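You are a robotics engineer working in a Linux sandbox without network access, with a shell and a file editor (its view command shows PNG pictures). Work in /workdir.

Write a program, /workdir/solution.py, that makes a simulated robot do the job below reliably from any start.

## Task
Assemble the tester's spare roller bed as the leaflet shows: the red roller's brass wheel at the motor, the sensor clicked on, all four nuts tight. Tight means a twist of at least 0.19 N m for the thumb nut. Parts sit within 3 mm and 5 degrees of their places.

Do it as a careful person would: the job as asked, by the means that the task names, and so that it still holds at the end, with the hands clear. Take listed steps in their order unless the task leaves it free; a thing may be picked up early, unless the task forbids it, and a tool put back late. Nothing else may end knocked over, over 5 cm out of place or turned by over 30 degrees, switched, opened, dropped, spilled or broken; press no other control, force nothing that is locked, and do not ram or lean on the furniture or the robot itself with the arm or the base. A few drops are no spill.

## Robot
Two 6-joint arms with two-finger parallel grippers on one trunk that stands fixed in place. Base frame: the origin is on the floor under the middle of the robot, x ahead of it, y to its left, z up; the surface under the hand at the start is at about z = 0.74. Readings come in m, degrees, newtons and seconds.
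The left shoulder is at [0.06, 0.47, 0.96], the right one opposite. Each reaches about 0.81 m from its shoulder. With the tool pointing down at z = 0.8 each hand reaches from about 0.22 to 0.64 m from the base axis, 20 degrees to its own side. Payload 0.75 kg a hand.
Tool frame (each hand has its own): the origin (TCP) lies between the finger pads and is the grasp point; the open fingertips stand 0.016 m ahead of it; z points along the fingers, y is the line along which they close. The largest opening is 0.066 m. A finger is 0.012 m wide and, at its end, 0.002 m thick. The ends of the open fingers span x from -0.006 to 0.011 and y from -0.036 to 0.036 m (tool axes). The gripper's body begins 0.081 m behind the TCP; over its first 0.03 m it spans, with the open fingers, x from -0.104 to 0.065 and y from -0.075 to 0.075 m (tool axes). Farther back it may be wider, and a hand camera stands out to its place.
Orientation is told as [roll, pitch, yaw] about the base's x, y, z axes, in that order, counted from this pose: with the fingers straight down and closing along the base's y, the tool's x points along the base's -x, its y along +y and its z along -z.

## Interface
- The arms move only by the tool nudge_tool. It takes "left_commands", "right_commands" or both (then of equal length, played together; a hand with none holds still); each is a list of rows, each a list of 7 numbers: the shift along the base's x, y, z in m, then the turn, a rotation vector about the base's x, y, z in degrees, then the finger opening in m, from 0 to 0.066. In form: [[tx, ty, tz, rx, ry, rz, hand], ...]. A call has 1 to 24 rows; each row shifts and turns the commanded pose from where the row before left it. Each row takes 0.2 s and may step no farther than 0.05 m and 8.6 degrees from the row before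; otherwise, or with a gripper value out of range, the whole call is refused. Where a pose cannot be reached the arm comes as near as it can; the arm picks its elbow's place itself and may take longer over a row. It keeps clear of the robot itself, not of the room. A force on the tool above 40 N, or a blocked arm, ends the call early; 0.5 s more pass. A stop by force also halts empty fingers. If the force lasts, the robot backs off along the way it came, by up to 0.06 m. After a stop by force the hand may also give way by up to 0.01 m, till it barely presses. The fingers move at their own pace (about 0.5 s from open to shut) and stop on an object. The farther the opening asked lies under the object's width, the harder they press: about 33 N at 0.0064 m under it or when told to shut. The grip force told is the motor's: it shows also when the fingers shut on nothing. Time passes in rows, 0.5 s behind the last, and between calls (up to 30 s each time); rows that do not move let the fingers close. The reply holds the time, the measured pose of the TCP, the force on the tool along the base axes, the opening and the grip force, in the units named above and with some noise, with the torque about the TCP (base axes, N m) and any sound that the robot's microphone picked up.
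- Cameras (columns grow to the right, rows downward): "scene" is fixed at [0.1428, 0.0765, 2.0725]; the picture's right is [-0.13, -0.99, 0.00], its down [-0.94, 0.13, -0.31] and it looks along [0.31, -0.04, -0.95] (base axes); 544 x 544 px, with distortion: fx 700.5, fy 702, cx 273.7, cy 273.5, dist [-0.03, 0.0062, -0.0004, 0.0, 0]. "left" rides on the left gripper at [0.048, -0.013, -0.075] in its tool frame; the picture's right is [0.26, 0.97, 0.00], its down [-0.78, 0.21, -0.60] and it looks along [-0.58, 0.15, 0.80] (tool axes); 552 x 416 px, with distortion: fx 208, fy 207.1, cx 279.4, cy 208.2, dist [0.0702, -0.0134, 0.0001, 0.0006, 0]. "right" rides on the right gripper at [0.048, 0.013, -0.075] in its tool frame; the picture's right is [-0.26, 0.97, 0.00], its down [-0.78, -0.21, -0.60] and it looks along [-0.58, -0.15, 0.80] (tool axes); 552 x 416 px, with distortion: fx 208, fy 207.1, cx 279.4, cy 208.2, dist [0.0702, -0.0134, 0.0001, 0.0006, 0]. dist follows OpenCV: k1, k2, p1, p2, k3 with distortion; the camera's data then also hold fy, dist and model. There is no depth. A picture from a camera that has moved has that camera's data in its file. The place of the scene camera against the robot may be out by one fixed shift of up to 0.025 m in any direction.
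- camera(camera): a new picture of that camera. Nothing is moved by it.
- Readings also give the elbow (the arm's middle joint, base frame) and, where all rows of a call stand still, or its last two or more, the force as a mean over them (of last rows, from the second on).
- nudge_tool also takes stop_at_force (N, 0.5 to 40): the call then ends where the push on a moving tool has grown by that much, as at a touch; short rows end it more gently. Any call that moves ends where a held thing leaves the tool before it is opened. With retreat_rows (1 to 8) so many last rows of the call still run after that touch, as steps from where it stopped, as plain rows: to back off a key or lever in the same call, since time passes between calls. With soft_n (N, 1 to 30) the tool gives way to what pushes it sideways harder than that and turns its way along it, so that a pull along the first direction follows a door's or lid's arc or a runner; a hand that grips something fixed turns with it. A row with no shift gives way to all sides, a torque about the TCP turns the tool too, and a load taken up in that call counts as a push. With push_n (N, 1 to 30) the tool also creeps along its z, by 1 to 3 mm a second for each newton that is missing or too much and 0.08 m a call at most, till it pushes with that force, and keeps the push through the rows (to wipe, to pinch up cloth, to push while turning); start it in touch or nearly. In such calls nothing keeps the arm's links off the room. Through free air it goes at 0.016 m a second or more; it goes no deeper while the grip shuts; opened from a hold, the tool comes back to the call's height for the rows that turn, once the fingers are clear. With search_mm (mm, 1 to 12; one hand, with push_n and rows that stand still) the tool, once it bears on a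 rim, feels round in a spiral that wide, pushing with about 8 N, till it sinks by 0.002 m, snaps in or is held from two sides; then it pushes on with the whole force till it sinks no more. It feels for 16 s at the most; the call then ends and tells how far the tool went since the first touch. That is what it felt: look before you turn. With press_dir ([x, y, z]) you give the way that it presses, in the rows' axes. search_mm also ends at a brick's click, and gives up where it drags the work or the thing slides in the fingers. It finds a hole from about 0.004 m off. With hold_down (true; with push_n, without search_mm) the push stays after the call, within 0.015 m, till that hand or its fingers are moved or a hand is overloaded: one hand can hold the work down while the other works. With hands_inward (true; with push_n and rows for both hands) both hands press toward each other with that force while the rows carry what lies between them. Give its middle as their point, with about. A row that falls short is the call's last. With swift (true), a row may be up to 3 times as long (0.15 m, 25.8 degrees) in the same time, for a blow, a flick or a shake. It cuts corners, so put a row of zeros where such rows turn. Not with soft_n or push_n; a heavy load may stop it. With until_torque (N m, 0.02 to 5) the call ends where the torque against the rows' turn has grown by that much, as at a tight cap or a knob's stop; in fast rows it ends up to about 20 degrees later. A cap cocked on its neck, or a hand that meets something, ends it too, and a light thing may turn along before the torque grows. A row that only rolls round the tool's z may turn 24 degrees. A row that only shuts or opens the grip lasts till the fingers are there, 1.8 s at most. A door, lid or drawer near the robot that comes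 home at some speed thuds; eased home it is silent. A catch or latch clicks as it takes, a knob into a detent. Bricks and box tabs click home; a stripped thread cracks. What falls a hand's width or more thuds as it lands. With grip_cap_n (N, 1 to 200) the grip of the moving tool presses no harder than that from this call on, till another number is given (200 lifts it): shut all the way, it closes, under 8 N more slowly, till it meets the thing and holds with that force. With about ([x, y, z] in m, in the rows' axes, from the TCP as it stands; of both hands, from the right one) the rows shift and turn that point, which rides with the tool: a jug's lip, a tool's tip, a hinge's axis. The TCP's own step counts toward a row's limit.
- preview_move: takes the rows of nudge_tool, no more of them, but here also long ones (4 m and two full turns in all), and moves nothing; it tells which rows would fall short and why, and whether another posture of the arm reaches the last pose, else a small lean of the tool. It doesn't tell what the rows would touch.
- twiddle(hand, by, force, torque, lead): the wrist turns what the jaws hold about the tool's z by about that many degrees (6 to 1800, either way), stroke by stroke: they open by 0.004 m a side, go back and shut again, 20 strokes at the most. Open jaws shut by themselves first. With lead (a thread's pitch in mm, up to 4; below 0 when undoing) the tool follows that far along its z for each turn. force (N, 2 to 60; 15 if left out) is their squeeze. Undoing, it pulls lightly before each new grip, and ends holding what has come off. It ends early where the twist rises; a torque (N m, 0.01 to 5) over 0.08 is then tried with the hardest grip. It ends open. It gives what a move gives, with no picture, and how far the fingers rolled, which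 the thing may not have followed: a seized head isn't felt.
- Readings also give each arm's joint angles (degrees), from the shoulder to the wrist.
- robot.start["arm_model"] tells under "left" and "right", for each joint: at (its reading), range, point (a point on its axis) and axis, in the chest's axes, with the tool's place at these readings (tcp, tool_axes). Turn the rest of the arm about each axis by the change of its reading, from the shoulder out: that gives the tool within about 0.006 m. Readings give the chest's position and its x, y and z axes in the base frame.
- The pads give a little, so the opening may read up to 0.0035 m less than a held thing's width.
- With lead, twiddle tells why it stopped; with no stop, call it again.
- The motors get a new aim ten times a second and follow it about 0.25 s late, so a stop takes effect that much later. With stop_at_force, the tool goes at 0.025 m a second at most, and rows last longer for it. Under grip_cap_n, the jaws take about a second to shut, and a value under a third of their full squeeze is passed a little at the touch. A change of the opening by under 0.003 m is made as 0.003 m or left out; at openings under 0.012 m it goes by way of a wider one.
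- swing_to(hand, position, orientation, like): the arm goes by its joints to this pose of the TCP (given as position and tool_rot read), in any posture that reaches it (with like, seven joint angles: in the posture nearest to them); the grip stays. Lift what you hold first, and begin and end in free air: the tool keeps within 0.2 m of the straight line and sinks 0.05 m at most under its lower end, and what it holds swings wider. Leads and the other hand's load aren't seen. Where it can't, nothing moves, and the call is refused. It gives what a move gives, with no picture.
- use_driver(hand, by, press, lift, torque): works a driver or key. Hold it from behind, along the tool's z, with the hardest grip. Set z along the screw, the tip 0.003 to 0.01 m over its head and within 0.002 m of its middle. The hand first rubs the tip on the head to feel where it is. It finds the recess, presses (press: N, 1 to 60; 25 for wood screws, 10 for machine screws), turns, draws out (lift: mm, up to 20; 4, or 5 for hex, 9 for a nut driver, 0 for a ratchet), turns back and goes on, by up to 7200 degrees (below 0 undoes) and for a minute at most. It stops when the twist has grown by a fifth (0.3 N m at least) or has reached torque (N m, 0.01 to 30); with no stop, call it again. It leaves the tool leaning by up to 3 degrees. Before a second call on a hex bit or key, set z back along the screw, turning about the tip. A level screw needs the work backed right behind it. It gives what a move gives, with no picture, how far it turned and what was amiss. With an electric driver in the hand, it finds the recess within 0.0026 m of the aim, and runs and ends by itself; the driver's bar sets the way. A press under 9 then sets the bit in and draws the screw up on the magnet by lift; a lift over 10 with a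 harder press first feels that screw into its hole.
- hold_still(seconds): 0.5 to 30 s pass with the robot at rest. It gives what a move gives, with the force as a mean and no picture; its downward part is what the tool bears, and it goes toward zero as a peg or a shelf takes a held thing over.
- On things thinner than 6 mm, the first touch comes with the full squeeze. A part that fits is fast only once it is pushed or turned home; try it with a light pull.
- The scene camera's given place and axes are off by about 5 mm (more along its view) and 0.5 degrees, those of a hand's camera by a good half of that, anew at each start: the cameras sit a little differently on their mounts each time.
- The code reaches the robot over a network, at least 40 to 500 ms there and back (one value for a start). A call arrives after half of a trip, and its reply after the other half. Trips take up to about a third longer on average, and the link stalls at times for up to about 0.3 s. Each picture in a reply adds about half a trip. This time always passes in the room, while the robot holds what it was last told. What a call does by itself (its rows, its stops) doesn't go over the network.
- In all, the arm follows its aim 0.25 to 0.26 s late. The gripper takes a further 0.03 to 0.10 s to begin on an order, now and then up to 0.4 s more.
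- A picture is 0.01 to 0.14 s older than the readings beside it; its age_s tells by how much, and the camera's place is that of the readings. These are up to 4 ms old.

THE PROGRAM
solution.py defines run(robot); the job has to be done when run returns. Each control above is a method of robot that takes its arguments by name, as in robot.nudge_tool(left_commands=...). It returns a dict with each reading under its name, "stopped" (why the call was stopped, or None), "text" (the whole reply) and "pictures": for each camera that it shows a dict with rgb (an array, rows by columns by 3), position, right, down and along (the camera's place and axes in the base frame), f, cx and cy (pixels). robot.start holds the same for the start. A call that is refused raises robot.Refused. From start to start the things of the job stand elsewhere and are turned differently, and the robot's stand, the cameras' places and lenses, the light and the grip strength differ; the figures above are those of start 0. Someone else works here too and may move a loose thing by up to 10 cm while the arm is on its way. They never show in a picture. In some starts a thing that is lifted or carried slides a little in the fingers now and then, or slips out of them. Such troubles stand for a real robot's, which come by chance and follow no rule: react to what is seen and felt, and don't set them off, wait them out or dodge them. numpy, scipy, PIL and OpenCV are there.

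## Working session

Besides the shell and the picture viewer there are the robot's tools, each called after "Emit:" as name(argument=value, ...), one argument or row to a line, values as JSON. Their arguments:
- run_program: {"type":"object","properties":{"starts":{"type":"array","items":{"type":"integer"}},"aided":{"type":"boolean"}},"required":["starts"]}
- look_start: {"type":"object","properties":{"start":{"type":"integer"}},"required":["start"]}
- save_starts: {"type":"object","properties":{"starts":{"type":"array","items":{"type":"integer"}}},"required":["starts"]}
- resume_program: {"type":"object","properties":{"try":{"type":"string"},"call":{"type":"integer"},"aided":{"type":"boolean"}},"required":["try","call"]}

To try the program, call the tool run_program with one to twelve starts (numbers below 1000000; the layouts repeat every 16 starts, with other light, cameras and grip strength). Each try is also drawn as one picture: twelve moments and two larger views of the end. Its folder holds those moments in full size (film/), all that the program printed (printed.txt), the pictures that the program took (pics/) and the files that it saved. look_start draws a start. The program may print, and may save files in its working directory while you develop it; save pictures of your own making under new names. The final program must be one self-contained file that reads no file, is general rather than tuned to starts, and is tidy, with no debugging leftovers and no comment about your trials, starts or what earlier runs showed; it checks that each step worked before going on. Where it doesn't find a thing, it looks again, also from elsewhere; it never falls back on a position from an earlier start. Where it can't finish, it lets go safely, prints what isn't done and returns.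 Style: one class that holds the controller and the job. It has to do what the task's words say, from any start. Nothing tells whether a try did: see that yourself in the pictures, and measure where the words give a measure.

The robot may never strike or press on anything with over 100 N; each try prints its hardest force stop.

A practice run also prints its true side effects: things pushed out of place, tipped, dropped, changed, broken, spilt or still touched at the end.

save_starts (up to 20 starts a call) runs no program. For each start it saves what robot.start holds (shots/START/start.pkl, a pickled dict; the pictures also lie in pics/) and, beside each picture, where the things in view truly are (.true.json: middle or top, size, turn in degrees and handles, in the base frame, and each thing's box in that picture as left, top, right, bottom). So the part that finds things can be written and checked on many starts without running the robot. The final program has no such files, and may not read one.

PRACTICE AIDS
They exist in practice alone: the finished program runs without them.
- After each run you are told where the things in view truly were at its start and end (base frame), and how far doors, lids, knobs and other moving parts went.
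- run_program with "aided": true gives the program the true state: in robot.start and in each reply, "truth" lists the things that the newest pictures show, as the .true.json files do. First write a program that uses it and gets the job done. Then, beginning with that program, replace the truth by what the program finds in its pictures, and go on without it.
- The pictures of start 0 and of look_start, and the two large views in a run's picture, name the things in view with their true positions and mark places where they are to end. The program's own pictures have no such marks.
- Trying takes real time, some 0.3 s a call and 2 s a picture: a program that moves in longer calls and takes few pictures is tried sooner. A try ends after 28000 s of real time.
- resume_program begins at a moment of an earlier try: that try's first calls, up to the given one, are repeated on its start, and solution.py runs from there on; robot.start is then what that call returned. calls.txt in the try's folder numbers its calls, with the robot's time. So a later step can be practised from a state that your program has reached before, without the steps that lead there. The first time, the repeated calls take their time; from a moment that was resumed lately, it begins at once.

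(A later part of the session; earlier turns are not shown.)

```bash
cd /workdir; wc -l src/*; cat dev/build.sh; cat dev/hook.py; ls dev
```

```text
  117 src/a_geometry.py
  172 src/b_models.py
  208 src/c_vision.py
  107 src/c_wide.py
  129 src/d_kinds.py
  317 src/m_robot.py
   91 src/m_seek.py
  138 src/n_pull.py
  364 src/o_handle.py
  158 src/p_nuts.py
 1801 total
cd /workdir; cat src/[a-z]_*.py > solution.py; python3 -c "
import runpy; print(runpy.run_path('solution.py')['run'])"; wc solution.py
exec(open('/workdir/dev/lib.py').read())
import traceback
NOTHING=object(); LOG=[]; WATCH=True
def say(*a):
    print(*a,file=open('log.txt','a'))
class Counted:
    def __init__(s,robot,n=0): s._r=robot; s.n=n; s.start=robot.start; s.Refused=robot.Refused; s.truth=[]; s.last=None
    def __getattr__(s,k):
        f=getattr(s._r,k)
        def g(**kw):
            t=time.time()
            try: r=f(**kw)
            except s.Refused as e: say(s.n,'REFUSED',k,str(e)[:200]); raise
            s.n+=1; s.last=r; print(s.n,k,'%.2f'%t,'%.2f'%(time.time()-t),r.get('time'),file=open('times.txt','a'))
            if r.get('truth'): s.truth=r['truth']
            if 'JOB' in globals() and hasattr(JOB,'state'): pickle.dump((s.n,k,kw,{a:b for a,b in r.items() if a not in('pictures','text')},[(a.aim,a.sag) for a in JOB.arms],JOB.state,[f.name for f in traceback.extract_stack() if f.filename=='all.py']),open('calls.pkl','ab'))
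            if r.get('stopped') and 'torque grew' not in r['stopped']: say(s.n,'STOPPED',r['stopped'][:110],[f.name for f in traceback.extract_stack() if f.filename=='all.py'][-4:])
            for l in r.get('text','').splitlines():
                if k!='camera' and not l.startswith(('time','left_','right_','chest','left joints','right joints','stopped','stops so far')): say(s.n,'TEXT',l[:200])
            return r
        return g
_search=search
_joined=joined
def joined(placed):
    r=_joined(placed); r.placed=placed; return r
def N(): return JOB.robot.n if 'JOB' in globals() else 0
def search(view,shape,guess,doubt,others=(),**k):
    t=time.time(); fit=_search(view,shape,guess,doubt,others,**k)
    i=len(LOG); LOG.append(1)
    say(N(),'   fit%d'%i,getattr(shape,'name','frame' if hasattr(shape,'placed') else 'fingers'),'score %.2f sup %.0f'%(fit.score,fit.support),mmdeg(untwist(inv(guess)@fit.T)))
    os.makedirs('fits',exist_ok=True)
    d={k:v for k,v in vars(view).items() if k not in('image','arm','rgb','free')}
    d['rgb']=cv2.imencode('.jpg',view.rgb,[1,95])[1]; d['free']=cv2.imencode('.png',view.free.astype(np.uint8))[1]
    nm=lambda s:getattr(s,'name',None) or s
    if hasattr(shape,'placed'): shape=Record(placed=[(a.name,T.copy()) for a,T in shape.placed])
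    pickle.dump((d,nm(shape),guess,doubt,[(nm(s),T) for s,T in others],fit),open('fits/%03d.pkl'%i,'wb'))
    return fit
def truth_pose(o):
    T=pose(o['centre'],yawed(np.radians(o['yaw']))); n=o['name']
    if 'frame' in n: T=T@pose((0,-0.0185,0)); T[2,3]=PLATE_TOP
    up={'speed sensor':0.0117,'thumb nut':0.0075,'clamp bar':0.0058}.get(n,0)
    return T@pose((0,-0.008*(n=='drive roller'),up))
class Pk(pickle.Pickler):
    def persistent_id(s,o):
        for n,k in KINDS.items():
            if o is k: return n
class Un(pickle.Unpickler):
    def persistent_load(s,n): return KINDS[n]
def checkpoint(job,name):
    r=job.robot; d=dict(vars(job)); d.pop('robot'); Pk(open('ck_%s.pkl'%name,'wb')).dump((d,r.n,r.truth))
def restore(robot,path):
    global JOB
    d,n,tr=Un(open(path,'rb')).load(); JOB=job=RollerBedJob.__new__(RollerBedJob); vars(job).update(d); job.robot=Counted(robot,n); job.robot.truth=tr; return job
def tell_truth(j,names=None):
    j.look(); tr=j.robot.truth; F=[truth_pose(o) for o in tr if 'frame' in o['name']]
    for o in tr:
        if F and o['name'] in KINDS and o['name']!='roller bed frame':
            p=carry(inv(F[0]),o['centre'])*1e3
            if abs(p[0])<130 and abs(p[1])<100 and (names is None or names in o['name']): say('   TRUE',o['name'],p,'yaw %.0f'%wrap(o['yaw']-np.degrees(heading(F[0][:3,0])),360),'tilt',o['tilt'])
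def watch(name,before=None,after=None):
    f=getattr(RollerBedJob,name)
    def g(s,*a,**k):
        if before:
            m=before(s,*a,**k)
            if m is not None: say(N(),name,*m)
        try: r=f(s,*a,**k)
        except Setback as e:
            if not getattr(e,'told',0): e.told=1; say(N(),'SETBACK in',name,':',e)
            raise
        if after and after(s,r,*a,**k)[0] is not NOTHING: say(N(),' ',name,'->',*after(s,r,*a,**k))
        return r
    setattr(RollerBedJob,name,g)
def _ck(s,tag): checkpoint(s,str(N())); return tag,'t%.0f'%s.reply['time']
def lean_of(T): return 'lean %.0f roll %.0f yaw %.0f'%(np.degrees(np.arccos(np.clip(-T[2,2],-1,1))),np.degrees(np.arcsin(T[2,1])),np.degrees(heading(-T[:3,0])))
watch('fit_part',lambda s,k,seat:_ck(s,'==== %s %s'%(k.name,seat[:2,3]*1e3)))
watch('screw_down',lambda s,n:_ck(s,'===='),lambda s,r,n:('turned %.0f'%n.turned,))
watch('bring_frame_near',lambda s:_ck(s,'===='),lambda s,r:(s.state[BED],'unhandy %.1f'%s.unhandiness(s.state[BED][None])[0]))
watch('calibrate',lambda s:('====',)); watch('recover',lambda s:_ck(s,''))
watch('best_spot',None,lambda s,r:(s.state[BED],r[0],'%.1f'%r[1])); watch('find_frame',None,lambda s,r:(s.state[BED],))
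watch('spot_parts',None,lambda s,r,v,k:[v.arm.name if v.arm else 'scene']+['%s(%.0f %.0f %.2f)'%(p.kind.name[:1]+p.kind.name[-3:],*p.T[:2,3]*1e3,p.merit) for p in s.parts])
watch('pick',lambda s,a,p,g:(a.name,p.T[:3,3]*1e3,'tilt %.0f'%np.degrees(np.arccos(min(1,p.T[2,2]))),lean_of(p.T@g)),lambda s,r,a,p,g:(a.width,mmdeg(untwist(g@p.in_hand))))
watch('free_place',None,lambda s,r,a:(r[:3,3],lean_of(r)))
watch('lower',None,lambda s,r,a,g,h:(r,mmdeg(gap(pose(UP*h)@g,s.tool(a))),lean_of(g),s.reply[a.name+'_force']))
watch('looks_seated',None,lambda s,r,*a:(r,)); watch('holds_fast',None,lambda s,r,*a:(r,))
watch('run_nut',None,lambda s,r,a,n:(a.name,r,'%.0f'%n.turned,a.width,s.twist_on(a))); watch('wring_nut',None,lambda s,r,a:(r,a.width))
for _n in('move','press','take_nut','take_frame','sight_part','sight_held','aim_at','hover','find'): watch(_n)
def run(robot):
    global JOB
    t=time.time(); JOB=j=RollerBedJob(Counted(robot)); j.assemble(); tell_truth(j); say('END t%.0f real %.0f cpu %.0f'%(j.reply['time'],time.time()-t,time.process_time()))
def load_calls(run):
    f=open('/workdir/runs/%s/calls.pkl'%run,'rb'); out=[]
    while True:
        try: out.append(Record(**dict(zip('n k kw r arms state stack'.split(),pickle.load(f)))))
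        except EOFError: return out
watch('make_room',None,lambda s,r,v,b:(r,b.T[:3,3]*1e3)); watch('slide',None,lambda s,r,a,p,w:(p*1e3,w*1e3,lean_of(s.tool(a))))
watch('feel_frame',None,lambda s,r,h:((s.state[BED]*(1e3,1e3,57.3)).round(1),*[np.round(s.reply[a.name+'_force']) for a in s.arms]))
watch('fetch')

watch('check_grip'); watch('accept',None,lambda s,r,v,p,f,*a:(r,'%.2f'%f.score,p.T[:3,3]*1e3,'tilt %.0f'%np.degrees(np.arccos(min(1,p.T[2,2])))) if not r or len(p.lifts)>1 else (NOTHING,))
watch('stays_seated',None,lambda s,r,*a:(r,))
watch('sidestep',None,lambda s,r,v,p,g:('%.0f'%((inv(g)@r)[1,3]*1e3),))
watch('note',lambda s,p,v:None,lambda s,r,p,v:('STRAY',p.kind.name,'%.2f'%p.merit,carry(inv(s.bed()),p.T[:3,3])*1e3) if len(p.lifts)>1 else (NOTHING,))
__pycache__
ba.py
ba2.py
build.sh
cl.py
ctl.py
e1.py
e2.py
e3.py
ed.py
ex.py
fetch.py
final_047.py
fing.pkl
fm.py
fpar.pkl
geo.py
hook.py
kin.py
lay.py
lg.sh
lib.py
mont.py
nuton.py
plot.py
pm.py
pv.py
sb.sh
scenes.pkl
seq.py
sf.py
showfits.py
spots.pkl
src_ctx10a
src_ctx11a
src_ctx4a
src_ctx5a
src_ctx6a
src_ctx7a
src_ctx8a
src_ctx9a
st.py
sx.sh
t1.py
t10.py
t11.py
t12.py
t13.py
t14.py
t15.py
t2.py
t20.py
t21.py
t22.py
t23.py
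t24.py
t25.py
t3.py
t30.py
t31.py
t32.py
t33.py
t34.py
t35.py
t36.py
t37.py
t38.py
t39.py
t4.py
t40.py
t41.py
t42.py
t43.py
t5.py
t50.py
t51.py
t52.py
t53.py
t54.py
t55.py
t56.py
t57.py
t58.py
t59.py
t6.py
t60.py
t61.py
t62.py
t63.py
t64.py
t65.py
t66.py
t67.py
t68.py
t69.py
t7.py
t70.py
t71.py
t72.py
t73.py
t74.py
t75.py
t76.py
t8.py
t9.py
trunk.pkl
u1.py
u2.py
vis.py
x1.py
x2.py
x3.py
x5.py
x6.py
x7.py
zoom.py
```

```bash
cd /workdir; cat src/d_kinds.py src/m_robot.py
```

```text
# The kinds of part. A grip is the tool's pose in the part's frame: `grips` serve to fit the part,
# `rough_grips` only to lay it down elsewhere, in one of its `rests`, each of which has a cost.
# `stances` are the usual ways it lies, `tumbles` the rare ones, each with a weight for its evidence,
# and `alike` the turns that leave it the same. `tilt` and `spin` are the doubts (degrees) about its
# own axes and the vertical, and `lengthwise` is how far (mm) a close view may correct it.
# The fingers open by `gape` more than its width, and may come down `leeway` off its middle.

def new_kind(name, shape, **traits):
    usual = dict(tumbles=[], rests=[(pose(), 0)], rough_grips=traits.get("grips"),
                 spin=0, lengthwise=2)
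    return Record(name=name, shape=shape, **{**usual, **traits})


def tilt_of(kind, T, slack=1):
    return np.maximum(np.multiply(kind.tilt, slack).clip(0, 10), kind.spin * abs(T[2, :3]))


def laying_cost(kind, grip):
    """How awkward it is to lay a part down again from this grip."""
    leans = [(cost, (rest @ grip)[2, 2]) for rest, cost in kind.rests]
    return min((cost + 10 * (1 + down) + 100 * max(0, down + 0.72) for cost, down in leans
                if down < -0.55), default=np.inf)


def turned(yaw=0, pitch=0, roll=0):
    roll, pitch, yaw = np.radians([roll, pitch, yaw])
    return pose(R=yawed(yaw) @ turn((roll, 0, 0)) @ turn((0, pitch, 0)))


def grip_at(tips, yaw, pitch=0, roll=0):
    """The grip whose lower fingertip corner is at this height (mm); angles in degrees."""
    height = tips + 6 * abs(np.sin(np.radians(pitch)))
    return pose(UP * height * MM) @ turned(yaw, pitch, roll) @ pose((0, 0, 0.016), DOWN)


def lying(shape, T, height):
    """The turned pose T, centred over the origin and resting on a support this high (mm)."""
    main, everything = carry(T, shape.solids[0]), carry(T, np.vstack(shape.solids))
    return pose((*-main.mean(0)[:2], height * MM - everything[:, 2].min())) @ T


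def width_in(shape, grip):
    return np.ptp(carry(inv(grip), shape.solids[0])[:, 1])


def grips_around(shape, yaws):
    """Grips from all sides, with the fingertips a little past the middle of the shape."""
    middle = pose(shape.solids[0].mean(0))
    return [middle @ turned(*angles) @ grip_at(-2, 0) for angles in product(yaws, range(-180, 180, 6))]


def rests_around(yaws):
    """Upright, so little tipped that a part falls upright, or on its side half way to that."""
    return [(pose(), 0)] + [(turned(pitch=pitch) @ turned(yaw), cost)
                            for pitch, cost in ((18, 1), (90, 16), (102, 17)) for yaw in yaws]


def frame_kind():
    shape = frame_shape()
    return new_kind("frame", shape, tint=((-0.26, 0.06, -0.5), (0.12, 0.1, 0.35)),
                    stances=[lying(shape, turned(yaw), 2) for yaw in (0, 180)], tilt=(0.5, 0.5, 2))


def sensor_kind():
    shape = sensor_shape()
    on_side = [turned(yaw, pitch=90) for yaw in (0, 180)]
    on_end = [turned(yaw, roll=90) for yaw in (0, 90, 180, 270)]
    grips = [grip_at(-15, yaw, pitch) for yaw in (90, -90) for pitch in range(-16, 17, 8)]
    return new_kind("sensor", shape, tint=((-0.27, 0.53, -0.53), (0.2, 0.2, 0.4)),
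                    stances=[lying(shape, pose(), 2)], tilt=(1, 1, 1), spin=8,
                    tumbles=[(lying(shape, T, 2), 0.8) for T in (*on_side, *on_end, turned(roll=180))],
                    alike=[pose(), turned(180)], gape=16 * MM, leeway=6 * MM,
                    grips=grips, rough_grips=grips_around(shape, range(0, 360, 90)),
                    rests=rests_around(range(0, 360, 90)))


def roller_kind(name, wheel, tint):
    def grips(lean):
        return [pose((0, 0.006 * wheel, 0)) @ grip_at(0, *angles) @ pose((0, 0, 0.008))
                for angles in product((-90, 90), range(-lean, lean + 1, 6), (-12, 0, 12))]

    shape, ways = roller_shape(wheel), [turned(yaw) for yaw in ((0, 180) if wheel else (0,))]
    tumbles = [(lying(shape, T @ turned(roll=roll), 2), 0.85) for T in ways for roll in (-16, 16)]
    alike = [turned(yaw, pitch) for yaw in ((0,) if wheel else (0, 180)) for pitch in range(-24, 25, 4)]
    return new_kind(name, shape, tint=tint, stances=[pose(UP * 0.016) @ T for T in ways],
                    tumbles=tumbles, tilt=(1.5, 0.01, 5), alike=alike, gape=14 * MM, leeway=9 * MM,
                    grips=grips(30), rough_grips=grips(48))


def bar_kind():
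    shape = bar_shape()
    on_edge = pose(UP * -BAR_HEIGHT / 2 * MM) @ turned(roll=90)
    leans = list(product((0, 180), range(-36, 37, 12), range(-24, 25, 6)))
    grips = [grip_at(-8.5, yaw, pitch) for yaw in (0, 180) for pitch in range(-30, 31, 6)]
    rough_grips = ([grip_at(-7.5, *lean) for lean in leans]
                   + [on_edge @ grip_at(-2, *lean) for lean in leans])
    rests = [(turned(roll=roll), cost) for roll, cost in ((0, 0), (-40, 0), (-140, 0), (-90, 12))]
    return new_kind("clamp bar", shape, tint=((-0.01, 0.06, -0.08), (0.08, 0.1, 0.4)),
                    stances=[lying(shape, pose(), 8), lying(shape, turned(roll=-90), 2)],
                    tumbles=[(lying(shape, turned(roll=roll), 8), 0.52) for roll in (-13, 13)],
                    tilt=(0.5, 2, 3), lengthwise=0.6, alike=[pose(), turned(180)],
                    gape=13 * MM, leeway=5 * MM, grips=grips, rough_grips=rough_grips, rests=rests)


def nut_kind():
    shape, yaws = nut_shape(), range(0, 360, 15)
    tumbles = [(turned(yaw, roll=90), 0.8) for yaw in yaws[::3]] + [(turned(roll=180), 1.2)]
    grips = [grip_at(-11, yaw, pitch) for yaw in yaws for pitch in range(-32, 33, 8)]
    return new_kind("thumb nut", shape, tint=((0.18, -0.7, -0.4), (0.2, 0.3, 0.6)),
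                    stances=[lying(shape, pose(), 2)], tilt=(1, 1, 0.01), spin=12,
                    tumbles=[(lying(shape, T, 2), weight) for T, weight in tumbles],
                    alike=[turned(yaw) for yaw in yaws], gape=12 * MM, leeway=4 * MM,
                    grips=grips, rough_grips=grips + grips_around(shape, yaws[::2]),
                    rests=rests_around(yaws[::2]))


FRAME, SENSOR, BAR, NUT = frame_kind(), sensor_kind(), bar_kind(), nut_kind()
DRIVE_ROLLER = roller_kind("red roller", True, ((1, -0.07, -0.7), (0.25, 0.2, 0.4)))
IDLE_ROLLER = roller_kind("idle roller", False, ((0.02, 0.04, -1.1), (0.12, 0.12, 0.3)))
TRAY_TINT = (0.16, -0.72, -0.35), (0.12, 0.2, 0.35)

STUDS = np.array([(x, y, STUD_TOP) for x in (-STUD_X, STUD_X) for y in (-RAIL_Y, RAIL_Y)]) * MM
LEAFLET = [(kind, pose(np.multiply(place, MM))) for kind, place in (
    (SENSOR, (0, 0, SENSOR_HEIGHT)),
    (DRIVE_ROLLER, (NOTCHES[0], 0, AXLE_Z)),
    *((IDLE_ROLLER, (x, 0, AXLE_Z)) for x in NOTCHES[1:]),
    *((BAR, (0, y, RAIL_TOP + BAR_HEIGHT)) for y in (RAIL_Y, -RAIL_Y)),
    *((NUT, stud / MM + UP * NUT_HEIGHT) for stud in STUDS))]

JOINTS = [0, 1, 3, 4, 5, 6]
EASY_RANGE = np.radians([[-165, -95, 10, -100, 20, -168], [165, 66, 165, 100, 118, 168]])
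FRICTION_LEAD = 0.9 * np.radians([0.2, 0.83, 0.45, 0.13, 0.26, 0.22])
STIFFNESS = np.array([43, 265, 227, 10.4, 37, 10.4])
WRIST_BEHIND_TOOL, WRIST_REACH, ARM_LENGTH = 0.2, 0.59, 0.601
GRIPPER_BODY = [(x, y * s, -0.09) for x, y in ((0.065, 0.075), (-0.065, 0.075), (-0.104, 0.04))
                for s in (-1, 1)] + [(0.08, 0, -0.065)]
WORK_AREA = lattice(np.arange(0.26, 0.7, 0.03), np.arange(-0.5, 0.42, 0.03), [TABLE])
WAIST_LEAD = np.radians(5)
STAND_EDGE = 0.124, 0.8045
WIDE_OPEN = 0.066
FAIR_MERIT, GOOD_MERIT = 1.15, 1.3
TRAVEL_HEIGHT = TABLE + 0.12
STROKE, SLOW_FROM, LEAST_TURN, NUT_GAPE = 300, 2000, 1700, 0.037
SURE_TWIST, FULL_TWIST = 0.27, 0.36
SCENE, BED = slice(18, 24), slice(24, 27)
FELL_SHORT = "the arm can't get there"
WARNINGS = ("leant on", "the arm touches something"), ("short by", FELL_SHORT)


def stand_gap(T, opening):
    """The room between a hand, taken as six balls, and the edge of the robot's stand."""
    balls = np.array([(0, opening / 2 + 0.006, -0.032, 0.08), (0, opening / 2 + 0.002, -0.079, 0.098),
                      (-0.079, 0.038, -0.13, 0.077)])
    balls = np.r_[balls, balls * (1, -1, 1, 1)]
    beyond = (carry(T, balls[:, :3])[:, ::2] - STAND_EDGE).clip(0)
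    return (np.linalg.norm(beyond, axis=1) - balls[:, 3]).min()


def frame_at(x, y, yaw):
    return pose((x, y, PLATE_TOP), yawed(yaw))


class RollerBedJob:
    """The controller and the job. A step that doesn't work out raises RuntimeError and is tried anew."""

    def __init__(self, robot):
        self.robot = robot
        self.left, self.right = self.arms = self.new_arm("left", 1), self.new_arm("right", -1)
        self.read(robot.start)
        for arm in self.arms:
            reading, arm.aim = forward(arm.model, arm.q)[0], arm.q
            arm.mount = inv(reading) @ make_view(robot.start["pictures"][arm.name]).T
            arm.told_mount = arm.mount
        self.parts, self.fitted, self.misses, self.trays = [], [], [], np.zeros((0, 3))
        self.least_merit, self.attempt, self.dropped = FAIR_MERIT, 0, set()
        self.whim = np.random.default_rng(0)
        self.reset_state()

    def reset_state(self):
        """Per arm six joint offsets and a shift, the scene camera's error, the frame's x, y and yaw."""
        arm_doubt = np.r_[np.radians([1, 1, 1, 2.5, 2.5, 2.5]), [4 * MM] * 3]
        scene_doubt = np.r_[[15 * MM] * 3, np.radians([0.5] * 3)]
        self.doubt = np.diag(np.r_[arm_doubt, arm_doubt, scene_doubt, 1, 1, 1] ** 2)
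        self.state, self.calibrated = np.zeros(27), False

    def new_arm(self, name, side):
        told, chest = self.robot.start["arm_model"][name], self.robot.start["chest position"]
        model = Record(zero=np.radians(told["at"])[JOINTS], axes=unit(np.array(told["axis"]))[JOINTS],
                       points=np.add(told["point"], chest)[JOINTS],
                       limits=np.radians(np.add(told["range"], (1.5, -1.5)))[JOINTS].T,
                       home=pose(np.add(told["tcp"], chest), squared_up(told["tool_axes"])))
        first = 0 if side > 0 else 9
        return Record(name=name, side=side, model=model, shoulder=model.points[1], sag=np.zeros(6),
                      offsets=slice(first, first + 6), shift=slice(first + 6, first + 9),
                      opening=WIDE_OPEN, held=None, parked=False)

    # Where the hands truly are

    def read(self, reply):
        self.reply = reply
        for arm in self.arms:
            R = Rotation.from_euler("xyz", reply[arm.name + "_tool_rot"], degrees=True).as_matrix()
            q = np.radians(reply[arm.name + "_joint angles"])[JOINTS]
            arm.q = inverse(arm.model, pose(reply[arm.name + "_position"], R @ DOWN), q)
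            arm.width = reply[arm.name + "_grip_width"]

    def tool(self, arm, q=None, state=None):
        q, state = arm.q if q is None else q, self.state if state is None else state
        return pose(state[arm.shift]) @ forward(arm.model, q + state[arm.offsets])[0]

    def wrist_for(self, arm, goal):
        """The way from the shoulder to the wrist when the tool is at the goal."""
        return carry(goal, (0, 0, -WRIST_BEHIND_TOOL)) - self.state[arm.shift] - arm.shoulder

    def stretch(self, arm, goal):
        return np.linalg.norm(self.wrist_for(arm, goal))

    def joints_for(self, arm, goal, q=None):
        """The joint angles that bring the tool to the goal, or as near as the arm is long."""
        offsets, wrist = self.state[arm.offsets], self.wrist_for(arm, goal)
        if q is None:
            roll = wrap(heading(-goal[:3, 0]) - heading(wrist))
            q = np.array([-arm.side * heading(wrist), 0.25, 1.35, 0, 1.55, arm.side * roll])
        short = unit(wrist) * max(0, np.linalg.norm(wrist) - ARM_LENGTH)
        return inverse(arm.model, pose(-self.state[arm.shift] - short) @ goal, q + offsets) - offsets

    def reaches(self, arm, goal, rises=(0,)):
        """Whether the tool can take this pose, raised by each of these heights."""
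        if any(self.stretch(arm, pose(UP * rise) @ goal) > WRIST_REACH for rise in rises):
            return False
        q = self.joints_for(arm, goal)
        in_range = np.all((EASY_RANGE[0] < q) & (q < EASY_RANGE[1]))
        return in_range and stand_gap(forward(arm.model, q)[0], 0.04) > 4 * MM

    def awkwardness(self, arm, goal, rises):
        if not self.reaches(arm, goal, rises):
            return np.inf
        return (10 * (1 + goal[2, 2]) + 0.1 * self.joints_for(arm, goal)[5] ** 2
                + 50 * max(0, self.stretch(arm, goal) - 0.565)
                + 50 * max(0, 0.025 - stand_gap(goal, 0.03)))

    def leaning(self, arm, point, yaw=None, rises=(0,)):
        """The most upright pose at a point; by default the camera is on the shoulder's side."""
        outward = heading(point - arm.shoulder)
        upright = yawed(outward if yaw is None else yaw) @ DOWN
        for lean in np.radians(np.arange(0, 60, 2)):
            goal = pose(point, turn(yawed(outward) @ (0, -lean, 0)) @ upright)
            if self.reaches(arm, goal, rises):
                return goal
        raise RuntimeError("a place is out of reach")

    # Moving

    def allowed(self, arm, q, margin):
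        """The aim q, moved off the robot's stand and into the joints' ranges."""
        T, opening = forward(arm.model, q)[0], max(arm.opening, arm.width)
        while stand_gap(T, opening) < margin:
            T[0, 3] += MM
        return inverse(arm.model, T, q).clip(*arm.model.limits)

    def rest(self, arm):
        """Aims the arm at where it is, which makes its commanded pose known again."""
        arm.aim = self.allowed(arm, arm.q + arm.sag, 2 * MM)
        T = forward(arm.model, arm.aim)[0]
        angles = Rotation.from_matrix(T[:3, :3] @ DOWN).as_euler("xyz", degrees=True)
        self.read(self.robot.swing_to(hand=arm.name, position=T[:3, 3].tolist(),
                                      orientation=angles.tolist(),
                                      like=self.reply[arm.name + "_joint angles"]))

    def send(self, aims, margin=0, most_turn=8.4, **options):
        """Plays joint aims, given by arm name; returns why they weren't all played, or None."""
        arms = [arm for arm in self.arms if arm.name in aims]
        steps = []
        for arm in arms:
            path = [arm.aim] + [self.allowed(arm, q, margin) for q in aims[arm.name]]
            poses = [forward(arm.model, q)[0] for q in path]
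            steps.append([gap(A, B) for A, B in zip(poses, poses[1:])])
            arm.aim, arm.parked = path[-1], False
        steps = np.array(steps)
        steps[..., 3:] = np.degrees(steps[..., 3:])
        lengths = np.linalg.norm(steps.reshape(len(arms), -1, 2, 3), axis=3) / (0.048, most_turn)
        pieces = lengths.max((0, 2)).astype(int) + 1
        steps = np.repeat(steps / pieces[:, None], pieces, axis=1)
        for first in range(0, steps.shape[1], 24):
            rows = {arm.name + "_commands": [[*row, arm.opening] for row in own.tolist()]
                    for arm, own in zip(arms, steps[:, first:first + 24])}
            self.read(self.robot.nudge_tool(**rows, **options))
            remarks = [meaning for words, meaning in WARNINGS if words in self.reply["text"]]
            trouble = self.reply["stopped"] or next(iter(remarks), None)
            if trouble:
                for arm in self.arms:
                    self.rest(arm)
                return trouble
        return None

    def route(self, arm, goal, q, step, count=1):
        """Joint angles along the straight way from q to the goal."""
        start, end = self.tool(arm, q)[:3, 3], self.joints_for(arm, goal)
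        if np.abs(gap(self.tool(arm, end), goal)).max() > 0.02:
            raise RuntimeError("a place is out of reach")
        line = goal[:3, 3] - start
        count = max(count, int(max(np.linalg.norm(line) / step, np.abs(end - q).max() / 0.12)) + 1)
        path = []
        for t in np.arange(1, count + 1) / count:
            blend = q + t * (end - q)
            T = pose(start + t * line, self.tool(arm, blend)[:3, :3])
            path.append(self.joints_for(arm, T, blend))
        return path

    def aims_along(self, arm, path):
        """Aims that lead each joint through its friction and make up for its sag."""
        way = np.clip(np.diff([arm.q, *path], axis=0) * len(path) / np.radians(0.12), -1, 1)
        lead = way * FRICTION_LEAD
        return np.array([arm.q + lead[0], *(path + lead), path[-1] + lead[-1], path[-1]]) + arm.sag

    def move(self, arm, *goals, step=0.03, free=True):
        """Takes the tool through the goals; a move in free air also shows how the arm sags."""
        for margin in (0, 0.012, 0.035):
            path = [arm.q]
            for goal in goals:
                path += self.route(arm, goal, path[-1], step)
            trouble = self.send({arm.name: self.aims_along(arm, path[1:])}, margin)
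            if trouble != FELL_SHORT:
                break
        if trouble:
            raise RuntimeError(trouble)
        if free:
            arm.sag = arm.sag + (arm.aim - arm.sag - arm.q) * (0.4 if len(path) < 5 else 0.7)

    def give(self, arm):
        """How far the joints' aims have to lead for each newton of downward push."""
        return -forward(arm.model, arm.q)[1][2] / STIFFNESS

    def press(self, arm, *newtons):
        """Bears straight down with each of these forces in turn, from where the tool is."""
        self.send({arm.name: arm.q + arm.sag + np.outer(newtons, self.give(arm))})

    def roll(self, arm, degrees, step=23, **options):
        """Turns the last joint alone, clockwise as seen from above; False if it was stopped."""
        angles = np.r_[np.linspace(0, degrees, int(abs(degrees) / step) + 2)[1:], degrees, degrees]
        aims = arm.aim - np.outer(np.radians(angles), arm.side * np.eye(6)[5])
        return not self.send({arm.name: aims}, most_turn=24, **options)

    def settle(self, arm, goal, within=1.5 * MM, tries=5):
        """Repeats a move until the tool rests close to the goal."""
        for _ in range(tries):
            error = gap(self.tool(arm), goal)
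            if np.linalg.norm(error * (1, 1, 0.5, 0.03, 0.03, 0.03)) < within:
                return
            self.move(arm, goal)

    def raised(self, arm, T, height):
        """The pose lifted to at least this height, and drawn in as far as the reach demands."""
        T = pose(UP * max(0, height - T[2, 3])) @ T
        inward = unit((arm.shoulder - T[:3, 3]) * (1, 1, 0))
        for distance in np.arange(0, 0.1, 0.004):
            if self.reaches(arm, pose(distance * inward) @ T):
                return pose(distance * inward) @ T
        return T

    def travel(self, arm, goal):
        here = self.tool(arm)
        self.move(arm, self.raised(arm, here, TRAVEL_HEIGHT), self.raised(arm, goal, TRAVEL_HEIGHT),
                  goal, step=0.04)

    def park(self, but=None):
        for arm in self.arms:
            if arm is not but and not arm.parked:
                self.travel(arm, self.leaning(arm, np.array([0.3, 0.48 * arm.side, 1.0])))
                arm.parked = True

    def grip(self, arm, opening, **options):
        arm.opening = opening
        rows = {arm.name + "_commands": [[0, 0, 0, 0, 0, 0, opening]] * 3}
        self.read(self.robot.nudge_tool(**rows, **options))

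    # Seeing

    def look(self, arm=None):
        """A view from a hand's camera, or else from the scene camera."""
        name = arm.name if arm else "scene"
        view = make_view(self.robot.camera(camera=name)["pictures"][name])
        view.arm, view.told = arm, view.T
        if arm:
            view.q = arm.q = inverse(arm.model, view.told @ inv(arm.told_mount), arm.q)
            cover(view, finger_shape(arm.width), inv(arm.mount))
        view.T = self.eye(view, self.state)
        if not arm:
            for other in self.arms:
                cover(view, self.bulk(other), inv(view.T))
        return view

    def bulk(self, arm):
        """An arm as three rough solids."""
        tool, cube = self.tool(arm), 0.04 * lattice((-1, 1), (-1, 1), (-1, 1))
        elbow, wrist = self.reply[arm.name + "_elbow"], carry(tool, (0, 0, -WRIST_BEHIND_TOOL))
        hand = np.r_[GRIPPER_BODY, cube / 2, cube + (0.07, 0, -0.08)]
        ends = cube + arm.shoulder, cube + elbow, cube + wrist, carry(tool, hand)
        return Record(solids=[np.vstack(link) for link in zip(ends, ends[1:])])

    def eye(self, view, state):
        if view.arm:
            return self.tool(view.arm, view.q, state) @ view.arm.mount
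        return pose(state[SCENE][:3]) @ view.told @ pose(R=turn(state[SCENE][3:]))

    def bed(self, state=None):
        return frame_at(*(self.state if state is None else state)[BED])

    def bed_shape(self):
        return joined([(FRAME.shape, pose())] + [(part.kind.shape, part.seat) for part in self.fitted])

    def find_fingers(self, arm):
        """Learns from the open fingers in its picture how the camera sits on the hand."""
        view = make_view(self.robot.camera(camera=arm.name)["pictures"][arm.name])
        fit = search(view, finger_shape(arm.width), inv(arm.told_mount), spread(3, 0.3))
        if fit.score > 0.65:
            arm.mount = inv(fit.T)
        return fit.score > 0.65

    def foresee(self, view, state):
        """The frame's pose in the view, how it depends on the state, and what the state misses."""
        T = inv(self.eye(view, state)) @ self.bed(state)
        slopes = [untwist(inv(T) @ inv(self.eye(view, x)) @ self.bed(x)) * 1e5
                  for x in state + 1e-5 * np.eye(len(state))]
        return T, np.transpose(slopes), spread(0.7, 0.2, about=inv(T))

    def sight_frame(self, view):
        """Fits the frame in a view and corrects the state; returns its pose as seen, or None."""
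        T, H, noise = self.foresee(view, self.state)
        held = view.arm and view.arm.held
        others = [(held.kind.shape, inv(view.arm.mount @ T) @ held.in_hand)] if held else []
        fit = search(view, self.bed_shape(), T, H @ self.doubt @ H.T + noise, others)
        if fit.score < 0.42 - 0.007 * len(self.fitted) or fit.support < 40:
            return None
        noise = noise + np.linalg.inv(fit.information + np.eye(6))
        state = self.state
        for _ in range(3):
            T, H, _ = self.foresee(view, state)
            gain = self.doubt @ H.T @ np.linalg.inv(H @ self.doubt @ H.T + noise)
            state = self.state + gain @ (untwist(inv(T) @ fit.T) + H @ (state - self.state))
        self.state, self.doubt = state, self.doubt - gain @ H @ self.doubt
        view.T = self.eye(view, state)
        return view.T @ fit.T

    def loosen_frame(self, mm, degrees):
        self.doubt[BED, BED] += np.diag([mm * MM, mm * MM, np.radians(degrees)]) ** 2
```

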